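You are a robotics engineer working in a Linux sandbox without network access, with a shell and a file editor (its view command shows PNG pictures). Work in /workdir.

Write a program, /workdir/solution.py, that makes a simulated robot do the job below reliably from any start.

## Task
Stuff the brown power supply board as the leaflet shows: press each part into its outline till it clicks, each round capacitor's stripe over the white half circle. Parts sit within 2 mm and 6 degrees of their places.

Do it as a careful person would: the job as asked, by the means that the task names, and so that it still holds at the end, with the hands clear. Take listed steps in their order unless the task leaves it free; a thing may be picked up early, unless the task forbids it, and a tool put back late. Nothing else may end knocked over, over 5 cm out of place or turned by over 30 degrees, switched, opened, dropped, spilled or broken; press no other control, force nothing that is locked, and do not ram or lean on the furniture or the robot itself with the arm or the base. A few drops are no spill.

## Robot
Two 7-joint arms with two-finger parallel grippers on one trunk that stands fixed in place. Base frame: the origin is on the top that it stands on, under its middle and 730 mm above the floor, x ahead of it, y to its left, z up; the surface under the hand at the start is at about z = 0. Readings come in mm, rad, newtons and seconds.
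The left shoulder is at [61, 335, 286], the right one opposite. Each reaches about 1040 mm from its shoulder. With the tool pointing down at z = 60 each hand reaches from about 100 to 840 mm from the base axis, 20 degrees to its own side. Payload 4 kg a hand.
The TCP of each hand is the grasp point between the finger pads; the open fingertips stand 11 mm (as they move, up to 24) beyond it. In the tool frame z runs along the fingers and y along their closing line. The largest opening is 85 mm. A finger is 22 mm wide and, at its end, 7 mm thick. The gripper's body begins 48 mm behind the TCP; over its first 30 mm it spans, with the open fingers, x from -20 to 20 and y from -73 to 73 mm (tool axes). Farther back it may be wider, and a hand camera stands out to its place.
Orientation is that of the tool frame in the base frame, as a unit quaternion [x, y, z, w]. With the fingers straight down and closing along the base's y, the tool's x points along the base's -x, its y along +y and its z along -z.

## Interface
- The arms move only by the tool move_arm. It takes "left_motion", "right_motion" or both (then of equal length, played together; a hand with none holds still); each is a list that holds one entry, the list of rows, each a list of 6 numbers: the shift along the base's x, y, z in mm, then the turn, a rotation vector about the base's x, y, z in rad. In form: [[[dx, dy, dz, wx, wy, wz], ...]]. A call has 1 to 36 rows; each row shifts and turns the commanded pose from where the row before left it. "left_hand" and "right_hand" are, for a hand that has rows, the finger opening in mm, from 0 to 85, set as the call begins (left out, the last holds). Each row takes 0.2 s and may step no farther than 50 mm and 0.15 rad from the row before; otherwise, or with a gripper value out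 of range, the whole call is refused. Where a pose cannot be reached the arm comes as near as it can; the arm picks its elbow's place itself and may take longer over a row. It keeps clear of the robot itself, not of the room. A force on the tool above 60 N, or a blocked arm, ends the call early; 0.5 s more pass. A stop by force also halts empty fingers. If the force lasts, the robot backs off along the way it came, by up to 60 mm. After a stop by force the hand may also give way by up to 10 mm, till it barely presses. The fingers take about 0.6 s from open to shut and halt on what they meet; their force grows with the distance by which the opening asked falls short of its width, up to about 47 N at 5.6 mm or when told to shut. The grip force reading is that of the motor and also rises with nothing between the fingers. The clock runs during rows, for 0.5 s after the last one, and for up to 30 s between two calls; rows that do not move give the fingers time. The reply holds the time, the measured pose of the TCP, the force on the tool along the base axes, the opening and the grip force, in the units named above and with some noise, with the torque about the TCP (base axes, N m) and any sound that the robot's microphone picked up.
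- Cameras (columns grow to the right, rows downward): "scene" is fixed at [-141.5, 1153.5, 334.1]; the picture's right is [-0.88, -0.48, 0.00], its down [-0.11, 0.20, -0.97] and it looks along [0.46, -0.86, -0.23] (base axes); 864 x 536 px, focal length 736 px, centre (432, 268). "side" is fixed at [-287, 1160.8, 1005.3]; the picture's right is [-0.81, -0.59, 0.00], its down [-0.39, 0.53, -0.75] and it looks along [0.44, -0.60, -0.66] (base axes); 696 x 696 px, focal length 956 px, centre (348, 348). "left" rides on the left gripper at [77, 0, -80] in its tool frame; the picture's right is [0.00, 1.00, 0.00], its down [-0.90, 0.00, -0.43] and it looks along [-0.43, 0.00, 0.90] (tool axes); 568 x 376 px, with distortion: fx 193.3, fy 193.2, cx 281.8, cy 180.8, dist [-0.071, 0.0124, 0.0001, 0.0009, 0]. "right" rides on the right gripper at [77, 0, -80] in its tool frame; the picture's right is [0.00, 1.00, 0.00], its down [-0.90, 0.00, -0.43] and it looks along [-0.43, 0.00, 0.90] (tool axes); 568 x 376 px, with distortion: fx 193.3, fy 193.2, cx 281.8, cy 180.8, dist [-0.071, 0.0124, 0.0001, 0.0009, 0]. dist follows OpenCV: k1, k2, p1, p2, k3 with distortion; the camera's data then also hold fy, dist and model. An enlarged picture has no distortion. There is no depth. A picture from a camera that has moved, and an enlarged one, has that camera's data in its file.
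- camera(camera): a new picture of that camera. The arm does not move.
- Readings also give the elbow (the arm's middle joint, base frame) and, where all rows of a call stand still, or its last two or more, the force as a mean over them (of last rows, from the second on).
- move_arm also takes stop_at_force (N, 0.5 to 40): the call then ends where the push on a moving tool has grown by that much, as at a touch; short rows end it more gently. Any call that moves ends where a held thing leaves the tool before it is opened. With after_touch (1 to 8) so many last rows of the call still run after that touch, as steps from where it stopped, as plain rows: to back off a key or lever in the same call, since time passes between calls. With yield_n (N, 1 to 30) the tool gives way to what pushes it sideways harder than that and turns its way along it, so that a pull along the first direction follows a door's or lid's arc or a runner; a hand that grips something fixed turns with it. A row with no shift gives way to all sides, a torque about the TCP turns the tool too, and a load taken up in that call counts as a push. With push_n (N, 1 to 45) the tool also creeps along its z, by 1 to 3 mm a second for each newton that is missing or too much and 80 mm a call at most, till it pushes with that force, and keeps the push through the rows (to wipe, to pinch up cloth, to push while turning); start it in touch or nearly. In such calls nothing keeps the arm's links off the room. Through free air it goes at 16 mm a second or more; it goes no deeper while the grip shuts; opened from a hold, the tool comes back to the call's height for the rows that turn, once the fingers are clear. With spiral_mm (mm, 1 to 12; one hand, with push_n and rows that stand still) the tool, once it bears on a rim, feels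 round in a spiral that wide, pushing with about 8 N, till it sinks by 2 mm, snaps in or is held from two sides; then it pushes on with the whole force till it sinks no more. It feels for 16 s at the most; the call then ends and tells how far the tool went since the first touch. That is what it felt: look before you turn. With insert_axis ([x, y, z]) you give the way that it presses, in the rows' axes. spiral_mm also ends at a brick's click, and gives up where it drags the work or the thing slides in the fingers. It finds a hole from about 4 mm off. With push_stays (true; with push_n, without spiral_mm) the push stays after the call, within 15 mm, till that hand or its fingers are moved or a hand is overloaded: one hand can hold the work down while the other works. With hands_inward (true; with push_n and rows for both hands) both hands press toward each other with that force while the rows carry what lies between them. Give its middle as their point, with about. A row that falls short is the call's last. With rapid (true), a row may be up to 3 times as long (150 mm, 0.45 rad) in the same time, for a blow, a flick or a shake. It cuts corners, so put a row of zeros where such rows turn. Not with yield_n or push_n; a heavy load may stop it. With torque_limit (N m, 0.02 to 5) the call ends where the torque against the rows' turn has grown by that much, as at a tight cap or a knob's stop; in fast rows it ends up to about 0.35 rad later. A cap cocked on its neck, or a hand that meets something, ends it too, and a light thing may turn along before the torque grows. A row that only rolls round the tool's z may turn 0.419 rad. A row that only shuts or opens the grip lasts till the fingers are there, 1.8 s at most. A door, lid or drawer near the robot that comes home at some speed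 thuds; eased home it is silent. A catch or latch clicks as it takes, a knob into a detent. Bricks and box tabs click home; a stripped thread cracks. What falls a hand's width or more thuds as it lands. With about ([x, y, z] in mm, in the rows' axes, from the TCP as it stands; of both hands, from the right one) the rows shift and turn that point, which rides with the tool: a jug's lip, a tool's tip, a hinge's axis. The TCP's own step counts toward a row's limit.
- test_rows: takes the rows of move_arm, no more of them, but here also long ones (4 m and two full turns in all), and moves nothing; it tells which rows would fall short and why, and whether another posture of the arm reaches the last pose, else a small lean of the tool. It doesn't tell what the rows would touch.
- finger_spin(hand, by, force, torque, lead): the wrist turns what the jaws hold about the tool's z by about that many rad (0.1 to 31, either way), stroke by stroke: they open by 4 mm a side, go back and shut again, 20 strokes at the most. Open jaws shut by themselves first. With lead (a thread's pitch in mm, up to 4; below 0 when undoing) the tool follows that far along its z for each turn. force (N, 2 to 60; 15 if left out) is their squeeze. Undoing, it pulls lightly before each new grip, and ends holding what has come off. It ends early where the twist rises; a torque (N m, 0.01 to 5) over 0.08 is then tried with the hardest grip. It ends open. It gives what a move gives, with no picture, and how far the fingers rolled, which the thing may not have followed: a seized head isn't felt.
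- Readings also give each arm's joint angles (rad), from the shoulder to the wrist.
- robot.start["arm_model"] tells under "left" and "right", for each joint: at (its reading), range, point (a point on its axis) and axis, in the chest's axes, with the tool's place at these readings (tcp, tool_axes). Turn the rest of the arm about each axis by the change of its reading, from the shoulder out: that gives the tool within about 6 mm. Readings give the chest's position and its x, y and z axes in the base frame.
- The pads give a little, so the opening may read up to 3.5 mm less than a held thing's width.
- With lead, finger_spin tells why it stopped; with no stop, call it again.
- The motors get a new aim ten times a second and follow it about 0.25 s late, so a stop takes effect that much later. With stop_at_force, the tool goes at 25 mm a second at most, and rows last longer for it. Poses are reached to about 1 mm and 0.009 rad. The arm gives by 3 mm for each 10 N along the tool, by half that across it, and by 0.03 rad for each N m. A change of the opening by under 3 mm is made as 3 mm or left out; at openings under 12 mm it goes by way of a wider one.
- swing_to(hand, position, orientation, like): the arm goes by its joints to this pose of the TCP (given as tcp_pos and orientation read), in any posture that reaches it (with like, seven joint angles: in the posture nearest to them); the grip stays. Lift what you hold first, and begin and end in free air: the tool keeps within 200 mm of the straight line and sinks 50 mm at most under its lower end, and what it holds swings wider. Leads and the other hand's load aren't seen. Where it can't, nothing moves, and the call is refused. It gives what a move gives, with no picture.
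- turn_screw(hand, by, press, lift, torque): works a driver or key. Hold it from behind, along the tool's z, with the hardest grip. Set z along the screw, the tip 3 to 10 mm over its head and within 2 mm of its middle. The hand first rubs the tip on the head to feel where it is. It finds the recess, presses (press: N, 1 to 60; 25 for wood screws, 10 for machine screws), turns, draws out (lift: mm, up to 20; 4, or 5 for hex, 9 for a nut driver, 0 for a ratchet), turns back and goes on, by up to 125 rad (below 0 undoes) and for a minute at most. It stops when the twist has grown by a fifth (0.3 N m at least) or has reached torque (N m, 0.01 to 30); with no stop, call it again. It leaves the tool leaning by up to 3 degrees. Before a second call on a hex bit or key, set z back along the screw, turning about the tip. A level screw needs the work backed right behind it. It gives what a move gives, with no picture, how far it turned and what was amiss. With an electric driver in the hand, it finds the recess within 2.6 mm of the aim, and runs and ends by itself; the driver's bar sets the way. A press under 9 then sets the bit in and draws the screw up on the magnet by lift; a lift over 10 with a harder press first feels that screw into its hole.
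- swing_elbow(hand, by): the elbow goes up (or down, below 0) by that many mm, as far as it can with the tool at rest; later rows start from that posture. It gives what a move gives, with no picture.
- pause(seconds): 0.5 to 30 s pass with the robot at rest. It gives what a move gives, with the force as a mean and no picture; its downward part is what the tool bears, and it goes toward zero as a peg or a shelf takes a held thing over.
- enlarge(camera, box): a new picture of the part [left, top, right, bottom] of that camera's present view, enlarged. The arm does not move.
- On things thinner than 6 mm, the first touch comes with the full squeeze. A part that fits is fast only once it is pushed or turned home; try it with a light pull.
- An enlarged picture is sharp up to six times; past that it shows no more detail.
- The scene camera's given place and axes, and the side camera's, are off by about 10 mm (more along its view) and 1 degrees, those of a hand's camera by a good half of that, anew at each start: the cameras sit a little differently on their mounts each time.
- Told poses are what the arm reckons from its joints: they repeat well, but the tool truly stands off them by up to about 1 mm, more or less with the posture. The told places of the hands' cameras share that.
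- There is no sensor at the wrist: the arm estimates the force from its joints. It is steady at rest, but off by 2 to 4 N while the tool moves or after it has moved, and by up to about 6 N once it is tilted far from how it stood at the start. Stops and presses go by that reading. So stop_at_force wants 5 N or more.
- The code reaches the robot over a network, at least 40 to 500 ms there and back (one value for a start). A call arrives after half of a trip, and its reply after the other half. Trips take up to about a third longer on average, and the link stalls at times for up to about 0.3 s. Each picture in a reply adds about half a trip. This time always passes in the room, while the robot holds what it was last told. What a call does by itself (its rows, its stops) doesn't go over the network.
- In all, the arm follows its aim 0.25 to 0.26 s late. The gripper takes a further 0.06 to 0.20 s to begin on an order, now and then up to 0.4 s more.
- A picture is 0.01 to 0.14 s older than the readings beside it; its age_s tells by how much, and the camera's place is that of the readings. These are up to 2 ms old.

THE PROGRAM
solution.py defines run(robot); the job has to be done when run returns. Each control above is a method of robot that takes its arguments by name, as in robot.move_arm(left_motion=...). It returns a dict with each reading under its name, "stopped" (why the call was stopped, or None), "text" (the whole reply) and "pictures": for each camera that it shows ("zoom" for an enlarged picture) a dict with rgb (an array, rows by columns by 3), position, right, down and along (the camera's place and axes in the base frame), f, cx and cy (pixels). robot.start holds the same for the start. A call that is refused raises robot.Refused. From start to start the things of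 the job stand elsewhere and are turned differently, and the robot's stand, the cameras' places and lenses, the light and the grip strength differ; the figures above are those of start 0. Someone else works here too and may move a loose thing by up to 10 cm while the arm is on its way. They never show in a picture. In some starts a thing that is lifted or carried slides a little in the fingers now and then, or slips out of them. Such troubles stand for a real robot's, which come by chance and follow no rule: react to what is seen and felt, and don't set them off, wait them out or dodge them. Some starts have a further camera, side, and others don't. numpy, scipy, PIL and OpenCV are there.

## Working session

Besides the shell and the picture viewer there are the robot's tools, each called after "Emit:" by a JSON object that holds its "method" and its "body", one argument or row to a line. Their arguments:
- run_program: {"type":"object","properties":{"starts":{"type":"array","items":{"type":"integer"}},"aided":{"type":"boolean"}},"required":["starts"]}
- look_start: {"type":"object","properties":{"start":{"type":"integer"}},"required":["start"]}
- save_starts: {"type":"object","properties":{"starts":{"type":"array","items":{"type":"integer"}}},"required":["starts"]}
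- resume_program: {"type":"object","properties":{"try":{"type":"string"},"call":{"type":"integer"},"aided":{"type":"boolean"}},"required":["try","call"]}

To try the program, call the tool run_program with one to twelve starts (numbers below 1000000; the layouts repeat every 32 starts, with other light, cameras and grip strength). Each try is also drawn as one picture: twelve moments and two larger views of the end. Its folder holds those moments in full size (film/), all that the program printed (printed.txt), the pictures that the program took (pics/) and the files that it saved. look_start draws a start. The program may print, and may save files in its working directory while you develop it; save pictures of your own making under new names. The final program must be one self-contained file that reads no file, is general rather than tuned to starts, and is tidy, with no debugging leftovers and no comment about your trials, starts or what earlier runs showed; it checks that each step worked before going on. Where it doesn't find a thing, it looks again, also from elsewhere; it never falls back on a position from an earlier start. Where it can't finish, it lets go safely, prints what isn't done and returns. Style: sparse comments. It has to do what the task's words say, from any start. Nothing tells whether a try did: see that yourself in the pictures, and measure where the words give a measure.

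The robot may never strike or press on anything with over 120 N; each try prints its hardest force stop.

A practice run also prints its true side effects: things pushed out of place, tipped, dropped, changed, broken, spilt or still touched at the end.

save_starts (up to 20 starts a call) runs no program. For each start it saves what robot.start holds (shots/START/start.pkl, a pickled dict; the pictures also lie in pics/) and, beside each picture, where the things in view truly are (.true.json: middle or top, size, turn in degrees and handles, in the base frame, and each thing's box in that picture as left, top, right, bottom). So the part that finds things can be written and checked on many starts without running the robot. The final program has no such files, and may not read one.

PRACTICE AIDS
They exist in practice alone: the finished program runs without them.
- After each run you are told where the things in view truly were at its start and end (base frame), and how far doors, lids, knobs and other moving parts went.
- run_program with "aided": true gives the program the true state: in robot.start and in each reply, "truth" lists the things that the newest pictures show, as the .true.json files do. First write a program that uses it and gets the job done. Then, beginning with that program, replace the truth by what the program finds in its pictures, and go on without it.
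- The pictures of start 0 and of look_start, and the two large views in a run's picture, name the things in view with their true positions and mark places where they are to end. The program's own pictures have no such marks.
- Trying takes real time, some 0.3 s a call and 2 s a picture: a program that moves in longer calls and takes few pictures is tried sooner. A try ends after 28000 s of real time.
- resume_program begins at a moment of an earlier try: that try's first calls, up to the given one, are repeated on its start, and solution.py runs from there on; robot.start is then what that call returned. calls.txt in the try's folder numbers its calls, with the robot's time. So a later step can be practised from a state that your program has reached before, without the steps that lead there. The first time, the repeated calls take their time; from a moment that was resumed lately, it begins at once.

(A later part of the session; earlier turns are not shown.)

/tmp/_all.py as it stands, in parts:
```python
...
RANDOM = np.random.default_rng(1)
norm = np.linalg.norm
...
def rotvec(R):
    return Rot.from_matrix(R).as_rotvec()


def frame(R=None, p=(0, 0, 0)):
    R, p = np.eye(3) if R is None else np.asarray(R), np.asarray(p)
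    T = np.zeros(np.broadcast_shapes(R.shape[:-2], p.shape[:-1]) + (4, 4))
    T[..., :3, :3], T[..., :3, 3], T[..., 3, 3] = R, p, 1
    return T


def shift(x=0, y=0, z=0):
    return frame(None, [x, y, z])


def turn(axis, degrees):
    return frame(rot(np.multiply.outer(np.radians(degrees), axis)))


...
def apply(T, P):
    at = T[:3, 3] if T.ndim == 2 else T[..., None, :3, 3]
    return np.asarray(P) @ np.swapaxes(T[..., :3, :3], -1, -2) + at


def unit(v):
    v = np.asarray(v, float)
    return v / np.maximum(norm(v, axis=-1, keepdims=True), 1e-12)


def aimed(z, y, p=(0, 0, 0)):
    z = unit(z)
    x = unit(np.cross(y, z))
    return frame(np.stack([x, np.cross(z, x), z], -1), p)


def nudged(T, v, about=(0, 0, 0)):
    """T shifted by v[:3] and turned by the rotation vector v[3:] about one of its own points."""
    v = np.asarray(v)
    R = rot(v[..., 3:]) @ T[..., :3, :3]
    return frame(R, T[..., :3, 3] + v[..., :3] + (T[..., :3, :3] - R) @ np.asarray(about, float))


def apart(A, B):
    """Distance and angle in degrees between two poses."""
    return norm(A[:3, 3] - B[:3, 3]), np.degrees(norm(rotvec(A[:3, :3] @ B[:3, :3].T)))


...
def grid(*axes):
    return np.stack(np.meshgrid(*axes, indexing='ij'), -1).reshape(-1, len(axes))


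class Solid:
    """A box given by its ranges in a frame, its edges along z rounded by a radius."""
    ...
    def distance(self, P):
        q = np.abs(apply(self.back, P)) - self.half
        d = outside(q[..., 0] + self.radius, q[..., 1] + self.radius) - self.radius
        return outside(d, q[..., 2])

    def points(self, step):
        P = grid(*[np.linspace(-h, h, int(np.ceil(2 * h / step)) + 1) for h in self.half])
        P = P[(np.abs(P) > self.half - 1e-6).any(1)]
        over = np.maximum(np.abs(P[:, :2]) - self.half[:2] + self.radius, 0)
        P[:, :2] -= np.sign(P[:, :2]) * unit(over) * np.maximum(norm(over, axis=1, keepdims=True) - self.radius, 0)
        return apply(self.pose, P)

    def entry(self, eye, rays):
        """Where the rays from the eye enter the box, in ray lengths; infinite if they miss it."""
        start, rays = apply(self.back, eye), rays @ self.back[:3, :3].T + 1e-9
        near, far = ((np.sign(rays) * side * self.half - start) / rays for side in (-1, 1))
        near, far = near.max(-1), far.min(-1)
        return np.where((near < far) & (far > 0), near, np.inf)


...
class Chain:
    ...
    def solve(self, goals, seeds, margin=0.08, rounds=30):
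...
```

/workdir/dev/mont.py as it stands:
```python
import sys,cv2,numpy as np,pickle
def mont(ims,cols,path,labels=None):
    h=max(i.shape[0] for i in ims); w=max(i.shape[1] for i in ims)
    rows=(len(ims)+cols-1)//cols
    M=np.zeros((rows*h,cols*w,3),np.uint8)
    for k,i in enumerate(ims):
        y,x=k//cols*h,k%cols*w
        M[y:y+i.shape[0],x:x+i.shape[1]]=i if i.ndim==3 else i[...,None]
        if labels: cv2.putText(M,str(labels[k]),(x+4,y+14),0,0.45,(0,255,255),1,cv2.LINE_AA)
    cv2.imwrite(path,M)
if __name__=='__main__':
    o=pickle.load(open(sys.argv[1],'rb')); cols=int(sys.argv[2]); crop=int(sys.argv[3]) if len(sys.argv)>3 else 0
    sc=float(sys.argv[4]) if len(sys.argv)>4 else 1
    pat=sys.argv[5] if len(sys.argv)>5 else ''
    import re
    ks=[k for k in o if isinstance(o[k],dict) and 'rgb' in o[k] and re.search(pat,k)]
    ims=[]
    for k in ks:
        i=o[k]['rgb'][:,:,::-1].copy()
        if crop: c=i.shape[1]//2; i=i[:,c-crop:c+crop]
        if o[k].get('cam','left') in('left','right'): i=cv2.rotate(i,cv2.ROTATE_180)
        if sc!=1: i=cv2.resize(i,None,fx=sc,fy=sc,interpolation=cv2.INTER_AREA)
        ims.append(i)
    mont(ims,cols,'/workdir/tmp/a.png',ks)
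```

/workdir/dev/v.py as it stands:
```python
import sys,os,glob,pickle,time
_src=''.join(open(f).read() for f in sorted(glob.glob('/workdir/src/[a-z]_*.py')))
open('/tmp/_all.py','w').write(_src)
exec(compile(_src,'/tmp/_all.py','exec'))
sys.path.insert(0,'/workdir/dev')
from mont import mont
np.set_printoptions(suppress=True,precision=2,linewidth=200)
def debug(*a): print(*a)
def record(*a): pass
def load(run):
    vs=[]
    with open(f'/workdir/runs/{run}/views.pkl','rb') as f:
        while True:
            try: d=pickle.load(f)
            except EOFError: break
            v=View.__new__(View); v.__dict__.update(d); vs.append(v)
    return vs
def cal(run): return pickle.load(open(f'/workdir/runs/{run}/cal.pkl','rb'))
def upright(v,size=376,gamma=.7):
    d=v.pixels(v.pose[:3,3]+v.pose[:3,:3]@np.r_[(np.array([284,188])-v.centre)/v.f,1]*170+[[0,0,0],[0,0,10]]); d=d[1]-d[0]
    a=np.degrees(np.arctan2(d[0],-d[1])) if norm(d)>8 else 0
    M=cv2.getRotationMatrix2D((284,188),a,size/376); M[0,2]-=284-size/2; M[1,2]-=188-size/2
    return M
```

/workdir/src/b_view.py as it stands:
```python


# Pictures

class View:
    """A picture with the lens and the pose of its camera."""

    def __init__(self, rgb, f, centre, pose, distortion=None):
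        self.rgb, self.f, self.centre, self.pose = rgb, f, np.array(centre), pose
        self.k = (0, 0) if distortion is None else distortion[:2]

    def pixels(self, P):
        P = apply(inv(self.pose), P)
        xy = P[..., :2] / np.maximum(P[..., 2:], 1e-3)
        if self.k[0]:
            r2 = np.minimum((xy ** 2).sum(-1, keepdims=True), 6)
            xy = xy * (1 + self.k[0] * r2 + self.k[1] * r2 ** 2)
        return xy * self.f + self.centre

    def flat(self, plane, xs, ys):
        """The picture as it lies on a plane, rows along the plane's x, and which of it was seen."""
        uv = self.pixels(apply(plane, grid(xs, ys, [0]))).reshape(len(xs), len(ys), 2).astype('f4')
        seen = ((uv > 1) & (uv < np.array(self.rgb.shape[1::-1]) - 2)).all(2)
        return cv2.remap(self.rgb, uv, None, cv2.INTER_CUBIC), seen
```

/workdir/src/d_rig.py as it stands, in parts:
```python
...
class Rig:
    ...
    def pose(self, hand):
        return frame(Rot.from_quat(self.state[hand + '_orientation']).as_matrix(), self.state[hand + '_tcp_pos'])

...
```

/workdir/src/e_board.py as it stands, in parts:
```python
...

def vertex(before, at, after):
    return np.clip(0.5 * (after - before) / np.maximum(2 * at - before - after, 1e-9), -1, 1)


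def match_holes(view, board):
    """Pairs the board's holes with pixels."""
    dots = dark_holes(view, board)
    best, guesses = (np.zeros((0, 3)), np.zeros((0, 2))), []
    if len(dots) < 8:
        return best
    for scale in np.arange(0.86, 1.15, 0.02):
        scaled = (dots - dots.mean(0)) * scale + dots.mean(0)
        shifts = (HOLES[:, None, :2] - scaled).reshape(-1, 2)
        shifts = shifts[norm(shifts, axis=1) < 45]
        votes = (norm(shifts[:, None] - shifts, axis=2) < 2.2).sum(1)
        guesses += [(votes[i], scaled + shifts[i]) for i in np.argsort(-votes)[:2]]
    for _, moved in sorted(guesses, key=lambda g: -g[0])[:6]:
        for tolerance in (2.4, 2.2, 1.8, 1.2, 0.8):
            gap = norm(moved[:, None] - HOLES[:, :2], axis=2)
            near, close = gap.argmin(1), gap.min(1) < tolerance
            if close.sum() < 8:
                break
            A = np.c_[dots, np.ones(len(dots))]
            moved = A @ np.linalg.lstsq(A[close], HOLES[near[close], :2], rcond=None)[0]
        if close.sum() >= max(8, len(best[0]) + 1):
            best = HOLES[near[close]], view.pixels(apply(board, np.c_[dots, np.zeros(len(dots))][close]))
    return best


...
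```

View /workdir/tmp/a.png

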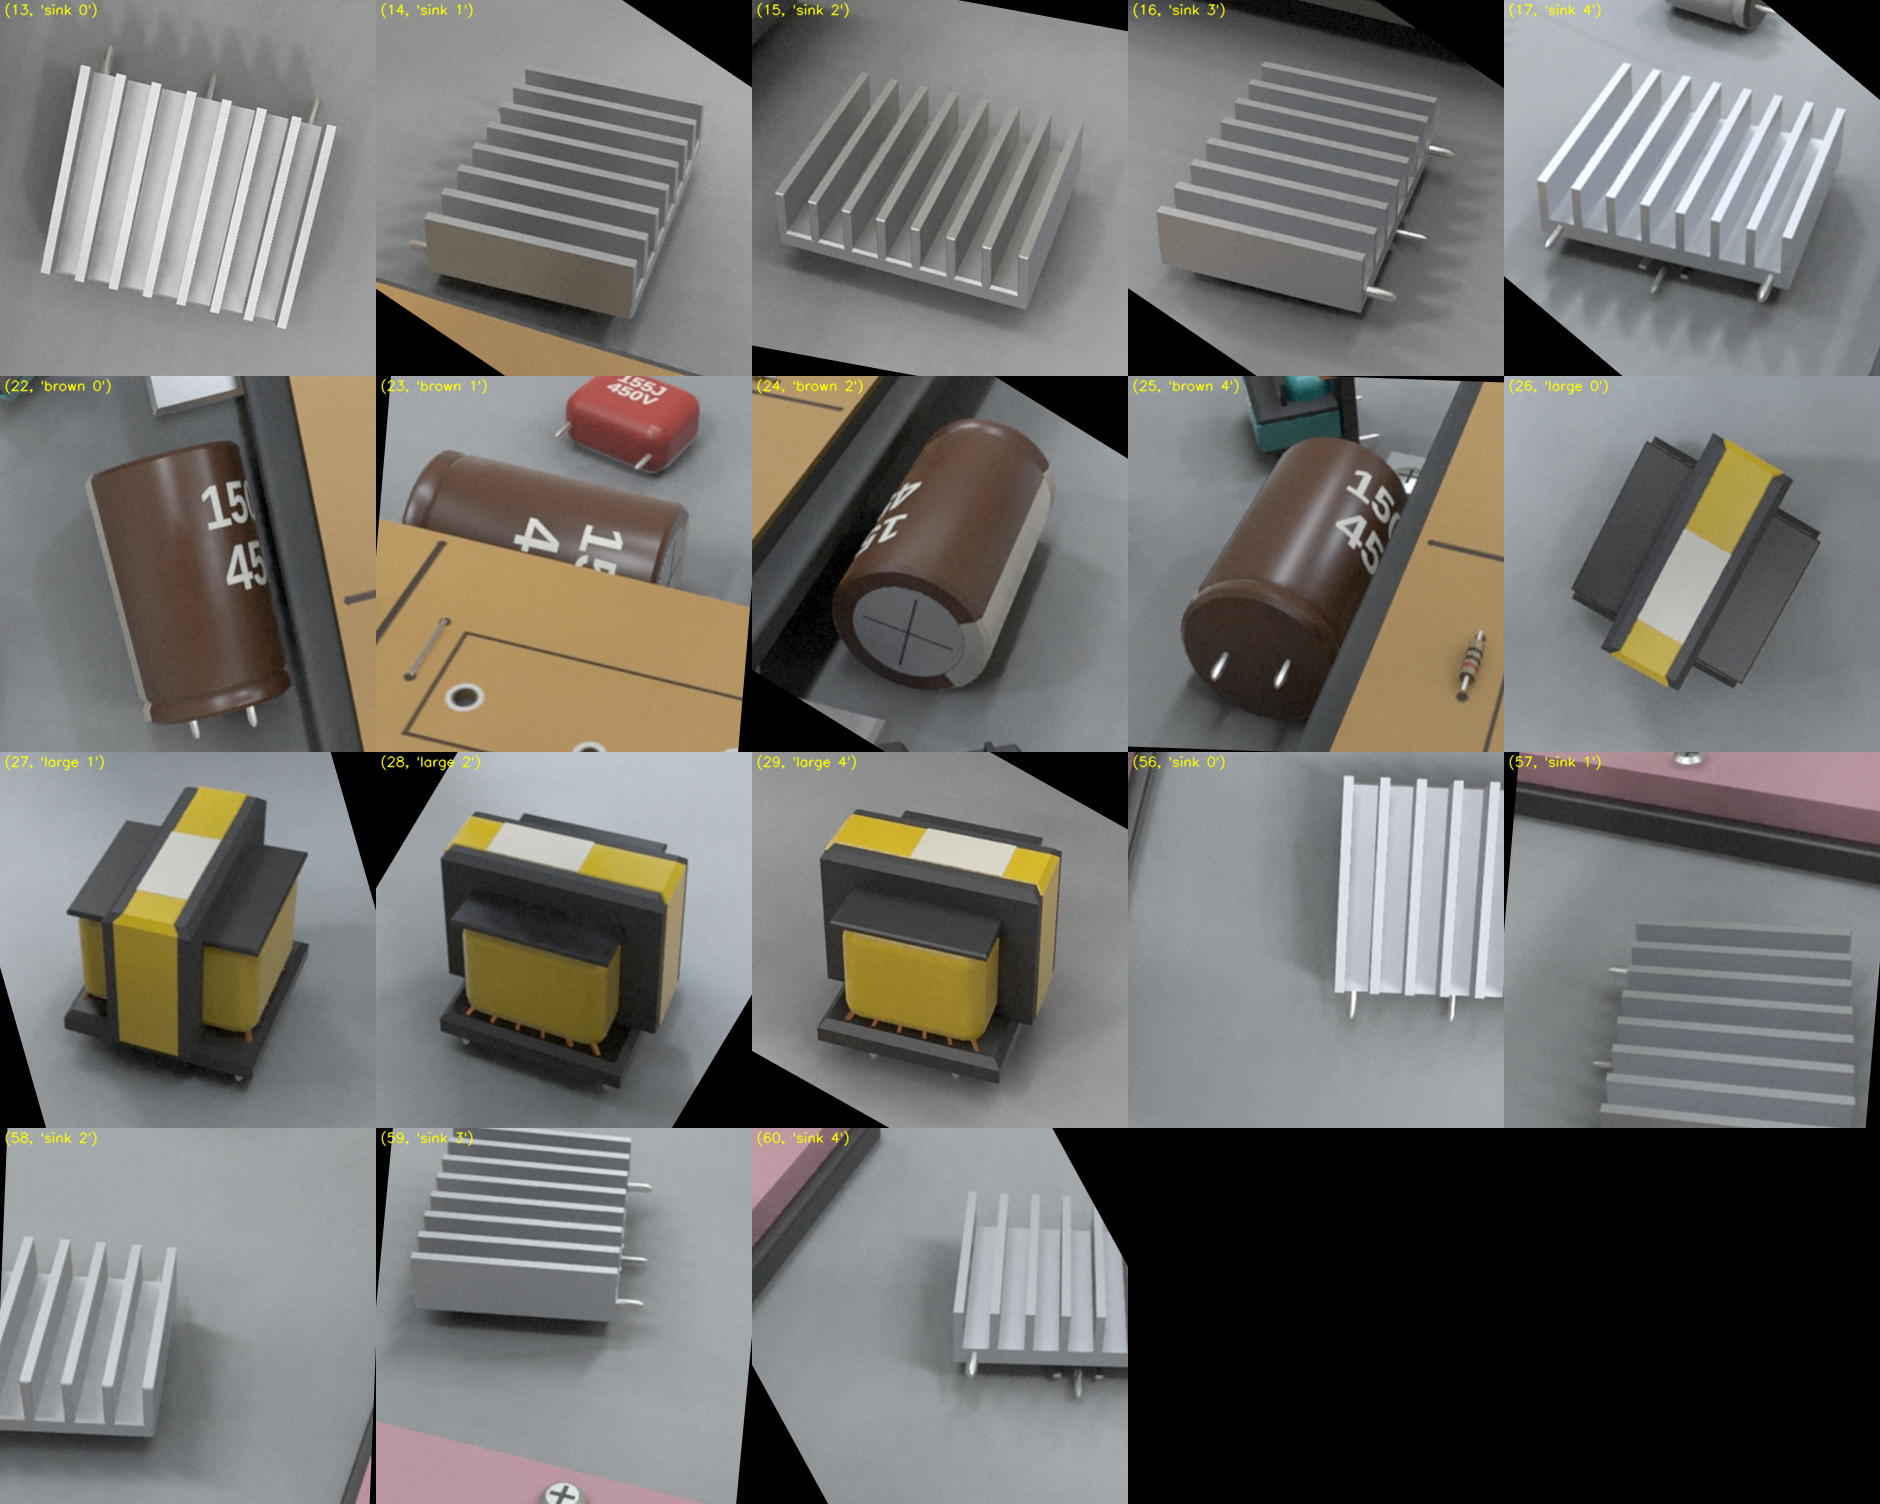

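View /workdir/tmp/b.png

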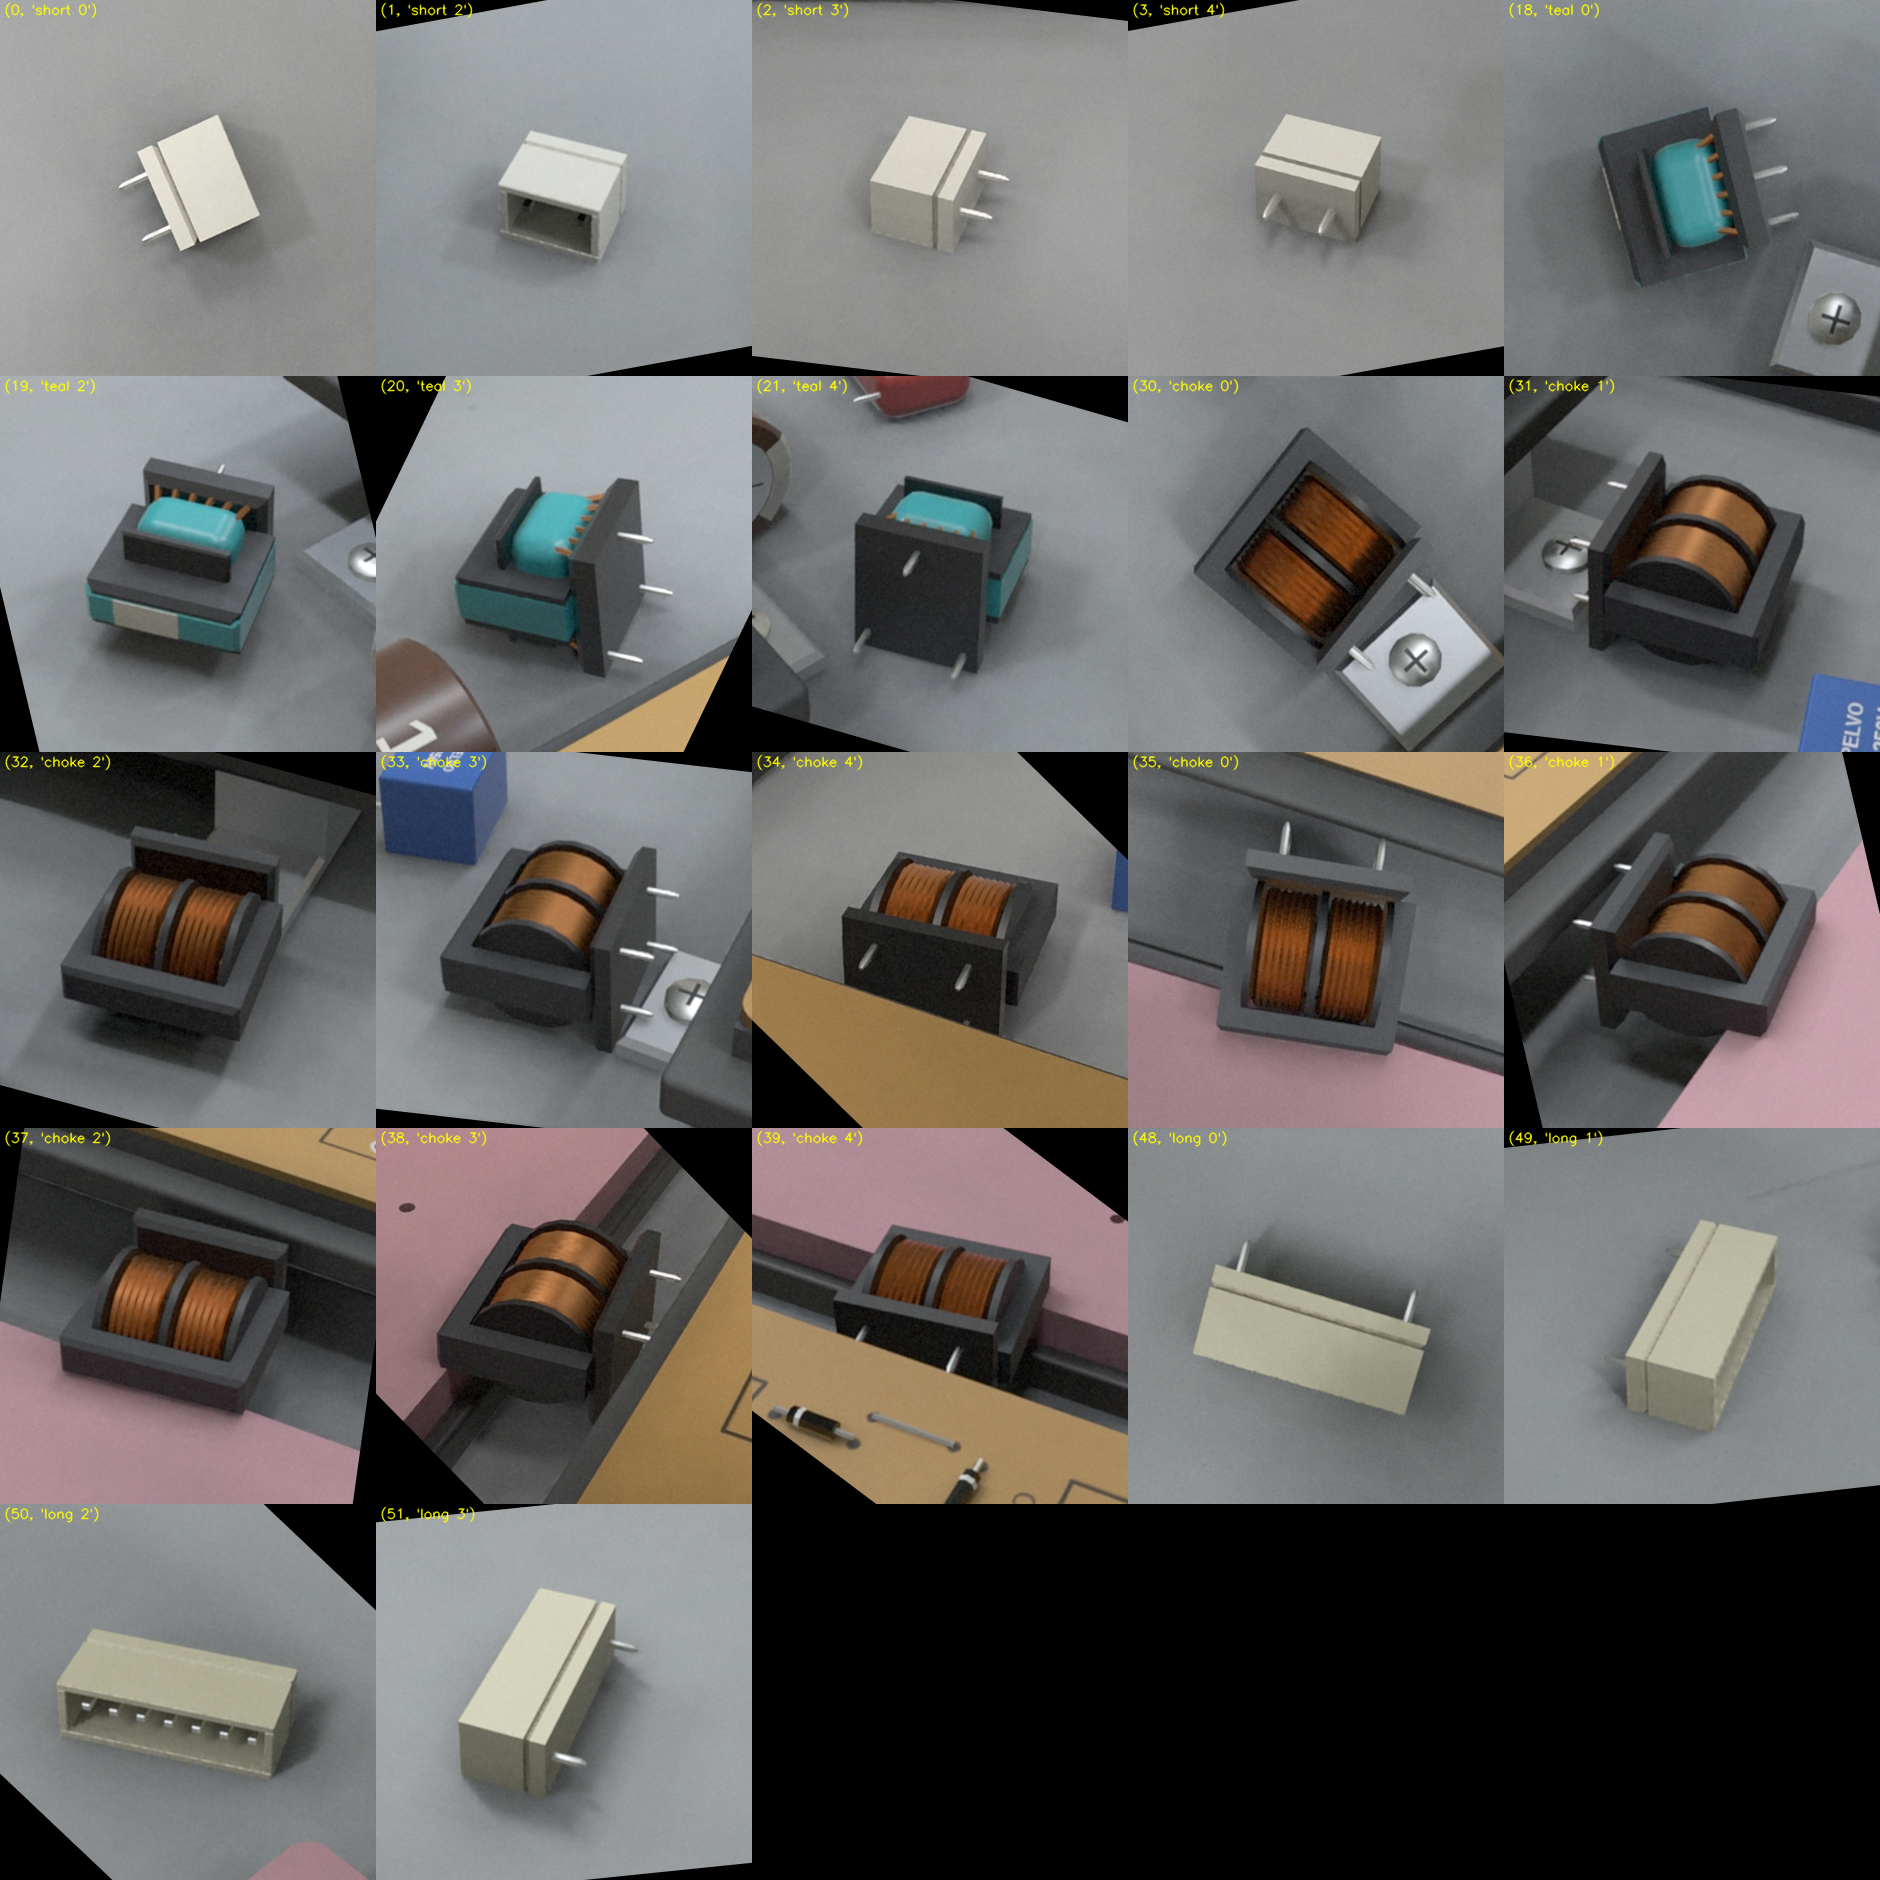

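```bash
cd /workdir/src; cat > c_parts.py <<'E'


# The parts. Each stands on the origin of its own frame as it does on the board, pins down, stripe toward -y.

PIN = 4.0
# Per colour: hue in degrees and its tolerance, range of saturation, range of brightness.
COLOURS = {
    'red': (5, 14, 0.55, 2.5, 20, 255), 'yellow': (58, 13, 0.5, 3, 40, 255), 'blue': (215, 22, 0.45, 2.5, 25, 255),
    'green': (138, 24, 0.35, 2, 20, 255), 'teal': (178, 20, 0.3, 2, 30, 255), 'copper': (33, 12, 0.5, 2.5, 20, 200),
    'brown': (22, 16, 0.25, 0.95, 15, 130), 'cream': (62, 24, 0.1, 0.5, 70, 255), 'white': (0, 999, 0, 0.25, 110, 255),
    'dark': (0, 999, 0, 0.22, 0, 75), 'metal': (0, 999, 0, 0.18, 55, 255), 'pink': (350, 25, 0.15, 0.7, 60, 255),
    'any': (0, 999, 0, 9, 0, 255)}
NAMES = list(COLOURS)


def spans(*ranges):
    return [(-r, r) if np.isscalar(r) else r for r in ranges]


def box(x, y, z, radius=0):
    corners = grid(*[(low + radius, high - radius) for low, high in spans(x, y, z)])
    if not radius:
        return corners
    ball = unit(grid(*[(0, 1, 2)] * 3)[1:])
    ball = np.unique(ball.round(6), axis=0)
    return np.vstack([c + radius * ball * s for c, s in zip(corners, grid(*[(-1, 1)] * 3))])


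def lathe(profile, angles=np.arange(0, 360, 15), at=(0, 0)):
    a = np.radians(angles)
    return np.vstack([np.c_[at[0] + r * np.sin(a), at[1] - r * np.cos(a), np.full(len(a), z)] for r, z in profile])


def bevelled(x, y, z, bevel):
    return np.vstack([box(x, y, (z[0], z[1] - bevel)), box(x - bevel, y, z)])


class Piece:
    """A convex piece of one colour, with points on its faces and along its edges."""

    def __init__(self, colour, corners, weight=1.0):
        self.colour, self.weight, self.corners = NAMES.index(colour), weight, corners
        hull = ConvexHull(corners)
        self.planes = np.unique(hull.equations.round(4) + 0.0, axis=0)
        normals, triangles = hull.equations[:, :3], corners[hull.simplices]
        area = norm(np.cross(*(triangles[:, 1:] - triangles[:, :1]).transpose(1, 0, 2)), axis=1) / 2
        count = int(np.clip(area.sum() / 3, 12, 500))
        picks = np.searchsorted(np.cumsum(area), (np.arange(count) + 0.5) * area.sum() / count)
        P = (triangles[picks] * RANDOM.dirichlet([1, 1, 1], count)[..., None]).sum(1)
        self.faces = np.c_[P, normals[picks], np.tile([area.sum() / count, self.colour], (count, 1))]
        i, k = np.nonzero(hull.neighbors > np.arange(len(area))[:, None])
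        j = hull.neighbors[i, k]
        i, j, k = (v[(normals[i] * normals[j]).sum(1) < 0.9999] for v in (i, j, k))
        a, b = triangles[i, (k + 1) % 3], triangles[i, (k + 2) % 3]
        length = norm(b - a, axis=1)
        counts = np.where(length > 0.3, np.ceil(length / max(1.3 / weight, length.max() / 40)), 0).astype(int)
        e = np.repeat(np.arange(len(a)), counts)
        share = np.concatenate([(np.arange(n) + 0.5) / n for n in counts])
        self.edges = np.c_[a[e] + share[:, None] * (b - a)[e], unit(b - a)[e], normals[i][e], normals[j][e],
                           weight * length[e] / counts[e], np.full(len(e), self.colour)]

    def depth(self, P):
        return -(P @ self.planes[:, :3].T + self.planes[:, 3]).max(-1)

    def hides(self, P, toward):
        room, rate = -(P @ self.planes[:, :3].T + self.planes[:, 3] + 0.12), self.planes[:, :3] @ toward + 1e-7
        leave = (room[:, rate > 0] / rate[rate > 0]).min(1)
        return leave > np.maximum((room[:, rate < 0] / rate[rate < 0]).max(1), 0.05)


class Shape:
    """A rigid thing made of convex pieces."""

    def __init__(self, pieces):
        self.pieces, self.aspects = [Piece(*p) for p in pieces], {}
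        faces, edges = (np.vstack([getattr(p, key) for p in self.pieces]) for key in ('faces', 'edges'))
        buried = [np.max([p.depth(P[:, :3]) for p in self.pieces], 0) > 0.1 for P in (faces, edges)]
        self.faces, edges = faces[~buried[0]], edges[~buried[1]]
        angle = np.radians(np.arange(15, 360, 30))[:, None, None]
        ring = edges[:, :3] + 0.25 * (np.cos(angle) * edges[:, 6:9] + np.sin(angle) * np.cross(edges[:, 3:6], edges[:, 6:9]))
        filled = np.any([(p.depth(ring) > 0) & (edges[:, 13] == p.colour) for p in self.pieces], 0).sum(0)
        sharp = (edges[:, 6:9] * edges[:, 9:12]).sum(1) < 0.75
        self.edges = edges[~(sharp & (filled == 6)) & (filled < 11)]
        corners = np.vstack([p.corners for p in self.pieces])
        self.hull = corners[ConvexHull(corners).vertices]
        self.middle = (corners.min(0) * [1, 1, 0] + corners.max(0)) / 2
        self.reach = norm(self.hull - self.middle, axis=1).max()

    def aspect(self, toward, fineness):
        """What shows from a direction: face points (place, area, colour) and edge points (place, way, outward, length, colour)."""
        key = tuple(np.round(unit(toward) * fineness))
        if key not in self.aspects:
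            d, faces, edges = unit(key), self.faces, self.edges
            faces = faces[faces[:, 3:6] @ d > 0.15]
            one, two = edges[:, 6:9] @ d, edges[:, 9:12] @ d
            rim, sharp = one * two <= 0, (edges[:, 6:9] * edges[:, 9:12]).sum(1) < 0.75
            length = edges[:, 12] * norm(np.cross(edges[:, 3:6], d), axis=1) * np.where(rim, 1, 0.5)
            edges = np.c_[edges[:, :6], edges[:, 6:9] + edges[:, 9:12], length, edges[:, 13]]
            edges = edges[(rim | sharp) & (np.maximum(one, two) > 0) & (np.abs(edges[:, 3:6] @ d) < 0.9)]
            faces = np.c_[faces[:, :3], faces[:, 6] * (faces[:, 3:6] @ d), faces[:, 7]]
            P = np.vstack([faces[:, :3], edges[:, :3]])
            shown = ~np.any([p.hides(P, d) for p in self.pieces], 0)
            self.aspects[key] = faces[shown[:len(faces)]], edges[shown[len(faces):]]
        return self.aspects[key]


def header(colour, x, a=2.0, b=2.7):
    return [(colour, box(x, 5, (0, a))), (colour, box(x - 0.5, 4.5, (a, b)), 0.01), (colour, box(x, 5, (b, 12))),
            ('any', box(x - 0.9, 4.1, (12, 12.15)), 0.5)]


def can(colour, stripe, r, height, ring=2.0, neck=3.0, wide=30, disc=0.72, bevel=0.7):
    arc = np.linspace(-wide, wide, 5)
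    return [(colour, lathe([(r - bevel, 0), (r, bevel), (r, ring)])), (colour, lathe([(r - 0.6, ring), (r - 0.6, neck)]), 0.01),
            (colour, lathe([(r, neck), (r, height - bevel), (r - bevel, height)])),
            (stripe, lathe([(r + 0.15, neck), (r + 0.15, height - bevel)], arc)),
            ('metal', lathe([(disc * r, height), (disc * r, height + 0.15)]), 0.6)]


def transformer(tape, bx, by, bz, cx, cy, top, ty, wx, wy, w0, w1, fx, fy, f1, l0, l1, bevel=1.0, r=1.5):
    return [('dark', box(bx, by, (0, bz))), ('dark', bevelled(cx - 0.15, cy, (bz, top - 0.15), bevel)),
            (tape, bevelled(cx, ty, (bz, top), bevel)), (tape, box(wx, wy, (w0, w1), r)),
            ('dark', box(fx, fy, (w1, f1))), ('white', box((l0, l1), ty, (top, top + 0.15)))]


def choke(bx=10.5, bz=2.0, cy=3.5, inner=9.3, under=21.0, mid=12.0, coil=8.3, flange=9.0, cheek=8.2, end=9.2, part=0.5):
    def drum(r, x0, x1):
        return lathe([(r, x0), (r, x1)])[:, [2, 1, 0]] + mid * Z
    return [('dark', box(bx, 9, (0, bz))), ('dark', box(12.5, cy, (under, 24))),
            ('dark', box((inner, 12.5), cy, (bz, under))), ('dark', box((-12.5, -inner), cy, (bz, under))),
            ('copper', drum(coil, -cheek, cheek)), ('dark', drum(flange, -part, part)),
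            ('dark', drum(flange, cheek, end)), ('dark', drum(flange, -end, -cheek))]


def heat_sink(x=20.0, y0=-1.0, y1=1.5, y2=9.0, top=30.0, fin=1.4, tx=5.0, ty=-5.5, t0=3.0, t1=15.0):
    fins = [('metal', box((a, a + fin), (y1, y2), (0, top)), 0.7) for a in np.linspace(-x, x - fin, 8)]
    return [('metal', box(x, (y0, y1), (0, top))), ('dark', box(tx, (ty, y0), (t0, t1)))] + fins


class Kind(Shape):
    """A kind of part, with the block that the fingers feel of it and the ways that it can rest."""

    def __init__(self, name, key, pins, pieces):
        legs = [('any', lathe([(0.5, 0), (0.5, 0.8 - PIN), (0.2, -PIN)], np.arange(0, 360, 30), p), 2.0) for p in pins]
        super().__init__(pieces + legs)
        self.name, self.key, self.pins, self.round = name, key, np.array(pins, float), 'round' in name
        body = np.vstack([p[1] for p in pieces])
        self.low, self.high = body.min(0), body.max(0)
        self.size = self.high - self.low
        self.block = Solid(*zip(self.low, self.high), radius=self.size[0] / 2 * self.round)
        self.solids = [self.block] + [Solid(0.6, 0.6, (-PIN, 0), shift(*p)) for p in pins]


def make_kinds():
    return {
        'relay': Kind('blue relay', 'blue', [(-7, 0), (6, 6), (6, -6)], [('blue', box(9.5, 8, (0, 16)))]),
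        'long': Kind('long cream header', 'cream', [(12, 0), (-12, 0)], header('cream', 15)),
        'short': Kind('short white header', 'white', [(4, 0), (-4, 0)], header('white', 7)),
        'red': Kind('red dipped capacitor', 'red', [(8.75, 0), (-8.75, 0)], [('red', box(11.5, 6, (0, 20), 4))]),
        'yellow': Kind('yellow block capacitor', 'yellow', [(11.25, 0), (-11.25, 0)], [('yellow', box(13, 6, (0, 20)))]),
        'green': Kind('green round capacitor', 'green', [(0, 3.75), (0, -3.75)], can('green', 'cream', 8, 26)),
        'black': Kind('black round capacitor', 'dark', [(0, 2.5), (0, -2.5)], can('dark', 'white', 6.25, 20)),
        'choke': Kind('copper line choke', 'copper', grid((6.5, -6.5), (5, -5)), choke()),
        'large': Kind('large yellow transformer', 'yellow', [(7, 13), (-7, 13), (12, -13), (-12, -13)],
                      transformer('yellow', 14, 16, 3, 17.5, 6, 30, 4, 11.5, 13.5, 5, 22, 12, 14.5, 22.8, -4, 11)),
        'teal': Kind('small teal transformer', 'teal', [(0, 7.5), (7, -7.5), (-7, -7.5)],
                     transformer('teal', 8.5, 10, 2.5, 10.5, 4, 20, 2.6, 7, 8.5, 4, 14, 7.3, 9, 14.8, -2.5, 6.5)),
        'brown': Kind('big brown round capacitor', 'brown', [(0, 5), (0, -5)], can('brown', 'white', 11, 40)),
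        'sink': Kind('finned heat sink', 'metal', [(17, 0), (-17, 0), (0, -4)], heat_sink())}


KINDS = make_kinds()
# The leaflet's steps in their order: kind and place on the board.
SLOTS = [('relay', -104, 6), ('long', 97, -60), ('short', -108, 58),
         ('red', -102, -52), ('red', -18, -52), ('yellow', -72, 58), ('yellow', -66, 6),
         ('green', 68, 18), ('green', 103, 18), ('green', 103, -18), ('black', 68, -18), ('black', 55, -56),
         ('choke', -31, 56), ('choke', -26, 6), ('large', 23, 3), ('teal', 20, -52),
         ('brown', -60, -50), ('sink', 23, 58), ('sink', 86, 58)]
HOLES = np.array([(x + a, y + b, 0) for key, x, y in SLOTS for a, b in KINDS[key].pins])
E
cat > c_zfit.py <<'E'


# Fitting shapes to pictures

def hues(rgb, white):
    r, g, b = np.log(rgb / white + 8, dtype='f4').transpose(2, 0, 1)
    u, v = r - (g + b) / 2, 0.866 * (g - b)
    return np.degrees(np.arctan2(v, u)), np.hypot(u, v), rgb.mean(2, dtype='f4')


def likeness(colour, hue, saturation, brightness):
    mean, spread, low, high, dim, bright = COLOURS[colour]
    miss = (np.maximum(np.abs((hue - mean + 180) % 360 - 180) - spread, 0) / 10) ** 2
    miss += (np.maximum(np.maximum(low - saturation, saturation - high), 0) / (0.04 + 0.2 * low)) ** 2
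    miss += (np.maximum(np.maximum(dim - brightness, brightness - bright), 0) / 22) ** 2
    return np.exp(-miss)


def sample(image, uv, nearest=False):
    flat = uv.reshape(-1, uv.shape[-2], 2).astype('f4')
    out = cv2.remap(image, flat, None, cv2.INTER_NEAREST if nearest else cv2.INTER_LINEAR)
    return out.reshape(uv.shape[:-1] + image.shape[2:])


class Chip(View):
    """A cut-out of a picture, aimed at a point, at a given number of pixels per mm there."""

    def __init__(self, view, target, reach, scale, solids=()):
        eye = view.pose[:3, 3]
        far = norm(target - eye)
        self.scale = min(scale, 1.3 * view.f / far)
        half = int(reach * self.scale)
        super().__init__(None, self.scale * far, (half, half), aimed(target - eye, view.pose[:3, 1], eye))
        steps = np.arange(-half, half + 1) / self.f
        rays = grid(steps, steps, [1])[:, [1, 0, 2]].reshape(len(steps), -1, 3) @ self.pose[:3, :3].T
        uv = view.pixels(eye + rays).astype('f4')
        blur = 0.4 * view.f / self.f
        rgb = view.rgb.astype('f4')
        self.rgb = cv2.remap(cv2.GaussianBlur(rgb, (0, 0), blur) if blur > 0.45 else rgb, uv, None, cv2.INTER_LINEAR,
                             borderMode=cv2.BORDER_REPLICATE)
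        few = np.linspace(0, 2 * half, 90).round().astype(int)
        depth = np.full((90, 90), 1e4)
        for solid in solids:
            if solid.distance(np.linspace(eye, target, 12)).min() < 1.5 * reach:
                depth = np.minimum(depth, solid.entry(eye, rays[few][:, few]))
        self.depth = cv2.erode(cv2.resize(depth.astype('f4'), uv.shape[:2], interpolation=cv2.INTER_NEAREST_EXACT), np.ones((5, 5)))
        self.depth[((uv < 3) | (uv > np.array(view.rgb.shape[1::-1]) - 4)).any(2)] = 0
        self.hues = hues(cv2.GaussianBlur(self.rgb, (0, 0), 0.8), view.white)
        self.colours, self.known = np.zeros((len(NAMES),) + self.depth.shape, 'f4'), set()
        log = cv2.GaussianBlur(np.log(self.rgb + 20), (0, 0), 0.7)
        gx, gy = (cv2.Sobel(log, -1, a, b, scale=1 / 8) for a, b in ((1, 0), (0, 1)))
        xx, yy, xy = ((a * b).mean(2) for a, b in ((gx, gx), (gy, gy), (gx, gy)))
        self.faint = max(0.018 ** 2, 6 * np.median((xx + yy)[self.depth > 0]) if self.depth.any() else 0)
        self.tensor = np.dstack([xx + yy, xx - yy, 2 * xy])

    def colour(self, index, uv):
        for i in set(np.unique(index)) - self.known:
            self.colours[i] = likeness(NAMES[i], *self.hues)
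            self.known.add(i)
        uv = np.clip(uv + 0.5, 0, len(self.depth) - 1).astype(int)
        return self.colours[index, uv[..., 1], uv[..., 0]]

    def shows(self, P, uv):
        return sample(self.depth, uv, nearest=True) > (P - self.pose[:3, 3]) @ self.pose[:3, 2] - 2

    def aspect(self, shape, T, fineness):
        return shape.aspect((self.pose[:3, 3] - apply(T, shape.middle)) @ T[:3, :3], fineness)

    def contours(self, shape, T, sigma):
        """Looks for edges across the shape's own: their points, pixel normals, weights, evidence and offsets in mm."""
        edges = self.aspect(shape, T, 9 if sigma < 0.6 else 4)[1]
        edges = edges[::1 + len(edges) // (500 if sigma < 0.6 else 160)]
        P = apply(T, edges[:, :3])
        uv, ahead, out = self.pixels(np.array([P, P + edges[:, 3:6] @ T[:3, :3].T, P + edges[:, 6:9] @ T[:3, :3].T]))
        n = unit((ahead - uv)[:, ::-1] * [1, -1])
        n *= np.where(((out - uv) * n).sum(1, keepdims=True) < 0, -1, 1)
        sigma = max(sigma, 0.8 / self.scale)
        steps = np.arange(-int(2.5 * sigma * self.scale + 1.5), int(2.5 * sigma * self.scale + 1.5) + 1)
        line = uv[:, None] + steps[:, None] * n[:, None]
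        total, a, b = np.moveaxis(sample(self.tensor, line), 2, 0)
        across = np.sqrt(np.maximum(total + a * (n[:, :1] ** 2 - n[:, 1:] ** 2) + b * 2 * n[:, :1] * n[:, 1:], 0) / 2)
        strength = np.maximum(4 * across ** 2 - 3 * total, 0) / (total + self.faint)
        before, at, after = across[:, :-2], across[:, 1:-1], across[:, 2:]
        offset = (steps[1:-1] + vertex(before, at, after)) / self.scale
        inside = self.colour(edges[:, 10:].astype(int), line[:, 1:-1] - max(1.5, 0.5 * self.scale) * n[:, None])
        evidence = ((at >= before) & (at > after)) * strength[:, 1:-1] * (0.35 + 0.65 * inside)
        evidence *= np.exp(-offset ** 2 / (2 * sigma ** 2))
        offset = (evidence ** 2 * offset).sum(1) / ((evidence ** 2).sum(1) + 1e-9)
        return P, n, edges[:, 9] / edges[:, 9].sum(), self.shows(P, uv), evidence.max(1), offset


def vertex(before, at, after):
    return np.clip(0.5 * (after - before) / np.maximum(2 * at - before - after, 1e-9), -1, 1)


def thinned(points, weights, count):
    return points[np.searchsorted(np.cumsum(weights), (np.arange(count) + 0.5) * weights.sum() / count)]


def sweep(shape, chips, poses, shifts):
    """Scores each pose under each shift roughly, and gives the best shift of each, best first."""
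    total = 0
    for chip in chips:
        aspects = [chip.aspect(shape, T, 3) for T in poses]
        few = {id(a): (thinned(a[0], a[0][:, 3], 40), thinned(a[1], a[1][:, 9], 60)) for a in {id(a): a for a in aspects}.values()}
        faces, edges = (np.array([few[id(a)][i] for a in aspects]) for i in (0, 1))
        middle = apply(poses[0], shape.middle)
        moves = (chip.pixels(middle + shifts) - chip.pixels(middle)).astype('f4')[:, None]
        P = apply(poses, np.hstack([faces[..., :3], edges[..., :3]]))
        uv = chip.pixels(P)
        way = unit(chip.pixels(apply(poses, edges[..., :3] + edges[..., 3:6])) - uv[:, 40:]).astype('f4')[:, None]
        uv = np.clip(uv.astype('f4')[:, None] + moves + 0.5, 0, len(chip.depth) - 1).astype('i4')
        at = uv[..., 1] * len(chip.depth) + uv[..., 0]
        shown = chip.depth.take(at) > ((P - chip.pose[:3, 3]) @ chip.pose[:3, 2] - 4)[:, None]
        index = faces[:, None, :, 4].astype('i4')
        chip.colour(index, np.zeros(2))
        colour = chip.colours.take(at[..., :40] + index * chip.depth.size)
        lines = cv2.GaussianBlur(chip.tensor[..., 1:] / (chip.tensor[..., :1] + 2 * chip.faint), (0, 0), 0.8 * chip.scale)
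        edge = (lines[..., 0].take(at[..., 40:]) * (way[..., 1] ** 2 - way[..., 0] ** 2)
                - lines[..., 1].take(at[..., 40:]) * 2 * way[..., 0] * way[..., 1])
        total = total + ((colour - 0.4) * shown[..., :40]).mean(2) + 1.5 * (edge * shown[..., 40:]).mean(2)
    order = np.argsort(-total.max(1))
    return frame(None, shifts[total.argmax(1)[order]]) @ poses[order]


def refine(shape, chips, T, sigmas, stiffness=np.zeros(6), anchor=None):
    """Draws a pose to the edges in the pictures; stiffness ties it to the anchor, per mm and per 0.1 rad."""
    anchor, scale = T if anchor is None else anchor, np.r_[1, 1, 1, 0.1, 0.1, 0.1]
    for sigma in sigmas:
        middle = apply(T, shape.middle)
        away = np.r_[middle - apply(anchor, shape.middle), rotvec(T[:3, :3] @ anchor[:3, :3].T)] / scale
        H, g = np.diag(stiffness + 0.002 * sigma), -stiffness * away
        for chip in chips:
            P, n, weight, shown, evidence, offset = chip.contours(shape, T, sigma)
            rays = unit(P - chip.pose[:3, 3])
            n = n @ chip.pose[:3, :2].T
            n -= rays * (n * rays).sum(1, keepdims=True)
            J, weight = np.c_[n, np.cross(P - middle, n)] * scale, weight * shown * evidence
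            H, g = H + (J.T * weight) @ J, g + J.T @ (weight * offset)
        T = nudged(T, np.linalg.solve(H, g) * scale, shape.middle)
    return T


def judge(shape, chips, T, sigma=0.3):
    """A score to rank poses by, and how well edges and colours agree where they show, and how much shows."""
    rows = []
    for chip in chips:
        _, _, length, shown, evidence, _ = chip.contours(shape, T, sigma)
        faces = chip.aspect(shape, T, 9)[0]
        P = apply(T, faces[:, :3])
        uv = chip.pixels(P)
        area = faces[:, 3] / faces[:, 3].sum() * chip.shows(P, uv)
        rows.append([length * shown @ evidence, length @ shown, area @ chip.colour(faces[:, 4].astype(int), uv), area.sum()])
    edge, length, colour, area = np.mean(rows, 0)
    return edge - 0.2 * length + 0.5 * (colour - 0.6 * area), edge / (length + 1e-3), colour / (area + 1e-3), length
E
python3 - <<'E'
s=open('e_board.py').read()
a=s.index("def vertex("); b=s.index("def match_holes")
open('e_board.py','w').write(s[:a]+s[b:])
s=open('b_view.py').read()
s=s.replace('''    """A picture with the lens and the pose of its camera."""
''','''    """A picture with the lens and the pose of its camera."""
    white = np.ones(3)
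''')
open('b_view.py','w').write(s)
E
cd /workdir; cat >> dev/v.py <<'E'
def draw(v,shape,T,size=376,gamma=.7,zoom=1,col=(0,0,255),center=None):
    P=apply(T,shape.middle) if center is None else center
    eye=v.pose[:3,3]; far=norm(P-eye); sc=size/(2*shape.reach+10)*zoom
    C=View(None,sc*far,(size/2,size/2),aimed(P-eye,-Z+0.05*v.pose[:3,1],eye))
    st=(np.arange(size)-size/2)/C.f; rays=grid(st,st,[1])[:,[1,0,2]].reshape(size,size,3)@C.pose[:3,:3].T
    im=cv2.remap(v.rgb,v.pixels(eye+rays).astype('f4'),None,cv2.INTER_CUBIC); im=np.ascontiguousarray((255*(im[...,::-1]/255)**gamma).astype('u1'))
    e=shape.aspect((eye-P)@T[:3,:3],30)[1]
    for p in C.pixels(apply(T,e[:,:3])): cv2.circle(im,(int(p[0]*16),int(p[1]*16)),12,col,-1,cv2.LINE_AA,4)
    return im
def lying(kind,c,yaw,tilt=90):
    R=turn(Z,yaw)@turn(X,tilt)@(turn(Z,90) if kind.round else np.eye(4))
    return shift(*c)@R@shift(*-(kind.middle-[0,0,2]))
E
python3 - <<'E'
import time; t=time.time()
exec(open('dev/v.py').read()); print('build',time.time()-t)
vs=load('016_start0')
L=[('short',(471,91,5),161,90),('black',(307,121,6),84,90),('green',(186,123,8),1,90),('sink',(365,139,8),-86,90),('teal',(444,198,10),122,95),('brown',(425,245,11),0,90),('large',(146,224,17),108,0),('choke',(438,411,9),97,92),('relay',(475,388,8),-77,90),('red',(474,250,6),77,90),('long',(501,638,5),-60,90),('yellow',(159,610,6),-60,90)]
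B=cal('016_start0')['board']; sol=[Solid(130,90,(-30,0),B)]
out={}; ims=[]
for k,c,yaw,tilt in L:
    K=KINDS[k]; V=[v for v in vs if v.tag.split()[0]==k and norm(v.pixels(np.array(c,float))-[284,188])<150]
    T=lying(K,c,yaw,tilt); t=time.time()
    co=[Chip(v,np.array(c,float),K.reach+15,2,sol) for v in V]; fi=[Chip(v,np.array(c,float),K.reach+10,6,sol) for v in V]; t1=time.time()
    P=np.array([lying(K,c,y,tilt) for y in range(0,360,10)]); S=sweep(K,co,P,grid(*[np.arange(-8,9,2.)]*2,[0])); t2=time.time()
    R=[refine(K,fi,refine(K,co,s,[2,1.5,1,1,.7]),[.5,.5,.35,.3,.3]) for s in [T]+list(S[:3])]; J=[judge(K,fi,r) for r in R]; i=int(np.argmax([j[0] for j in J])) if k in('brown',) else 0
    print(k,len(V),'%.2f %.2f %.2f'%(t1-t,t2-t1,time.time()-t2),np.array(apart(R[i],T)),np.array(J[i]),[(round(apart(r,R[i])[1]),round(float(j[0]),3)) for r,j in zip(R,J)])
    out[k]=(R[i],[vs.index(v) for v in V]); ims+=[draw(v,K,R[i],310) for v in (V[0],V[-2],V[-1])]
pickle.dump(out,open('tmp/fit0.pkl','wb')); mont(ims,6,'tmp/a.png')
E
```

```text
build 0.8242330551147461
short 4 0.07 0.03 0.08 [0.57 1.52] [0.5  0.59 0.82 1.  ] [(0, 0.5), (0, 0.501), (0, 0.495), (0, 0.503)]
black 5 0.11 0.05 0.17 [ 1.31 13.66] [-0.04  0.11  0.7   1.  ] [(0, -0.04), (101, 0.482), (101, 0.483), (81, 0.323)]
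green 4 0.10 0.04 0.15 [ 4.69 16.44] [-0.24  0.07  0.38  1.  ] [(0, -0.241), (93, 0.433), (93, 0.433), (95, 0.201)]
sink 5 0.22 0.06 0.19 [0.7  0.66] [0.64 0.65 0.99 0.99] [(0, 0.64), (0, 0.638), (180, 0.606), (0, 0.64)]
teal 4 0.11 0.06 0.14 [0.87 0.74] [0.37 0.44 0.86 0.99] [(0, 0.374), (0, 0.373), (0, 0.376), (0, 0.373)]
brown 4 0.16 0.05 0.16 [5.83 2.88] [0.21 0.36 0.79 0.82] [(8, 0.161), (0, 0.208), (2, 0.205), (1, 0.201)]
large 4 0.16 0.08 0.17 [1.01 1.13] [0.29 0.39 0.8  1.  ] [(0, 0.289), (180, 0.341), (0, 0.289), (0, 0.288)]
choke 5 0.13 0.06 0.19 [1.29 1.55] [0.44 0.52 0.89 0.94] [(0, 0.437), (0, 0.437), (0, 0.437), (179, 0.228)]
relay 4 0.08 0.04 0.09 [0.98 1.97] [0.54 0.59 0.9  1.  ] [(0, 0.541), (0, 0.541), (0, 0.541), (179, 0.404)]
red 4 0.10 0.04 0.09 [0.65 2.74] [0.41 0.5  0.82 1.  ] [(0, 0.405), (0, 0.405), (0, 0.406), (178, 0.247)]
long 4 0.10 0.04 0.11 [1.04 2.41] [0.53 0.56 0.93 1.  ] [(0, 0.525), (0, 0.526), (180, 0.297), (0, 0.526)]
yellow 4 0.10 0.04 0.09 [0.95 2.  ] [0.63 0.65 0.95 1.  ] [(0, 0.63), (0, 0.63), (180, 0.528), (180, 0.528)]
```

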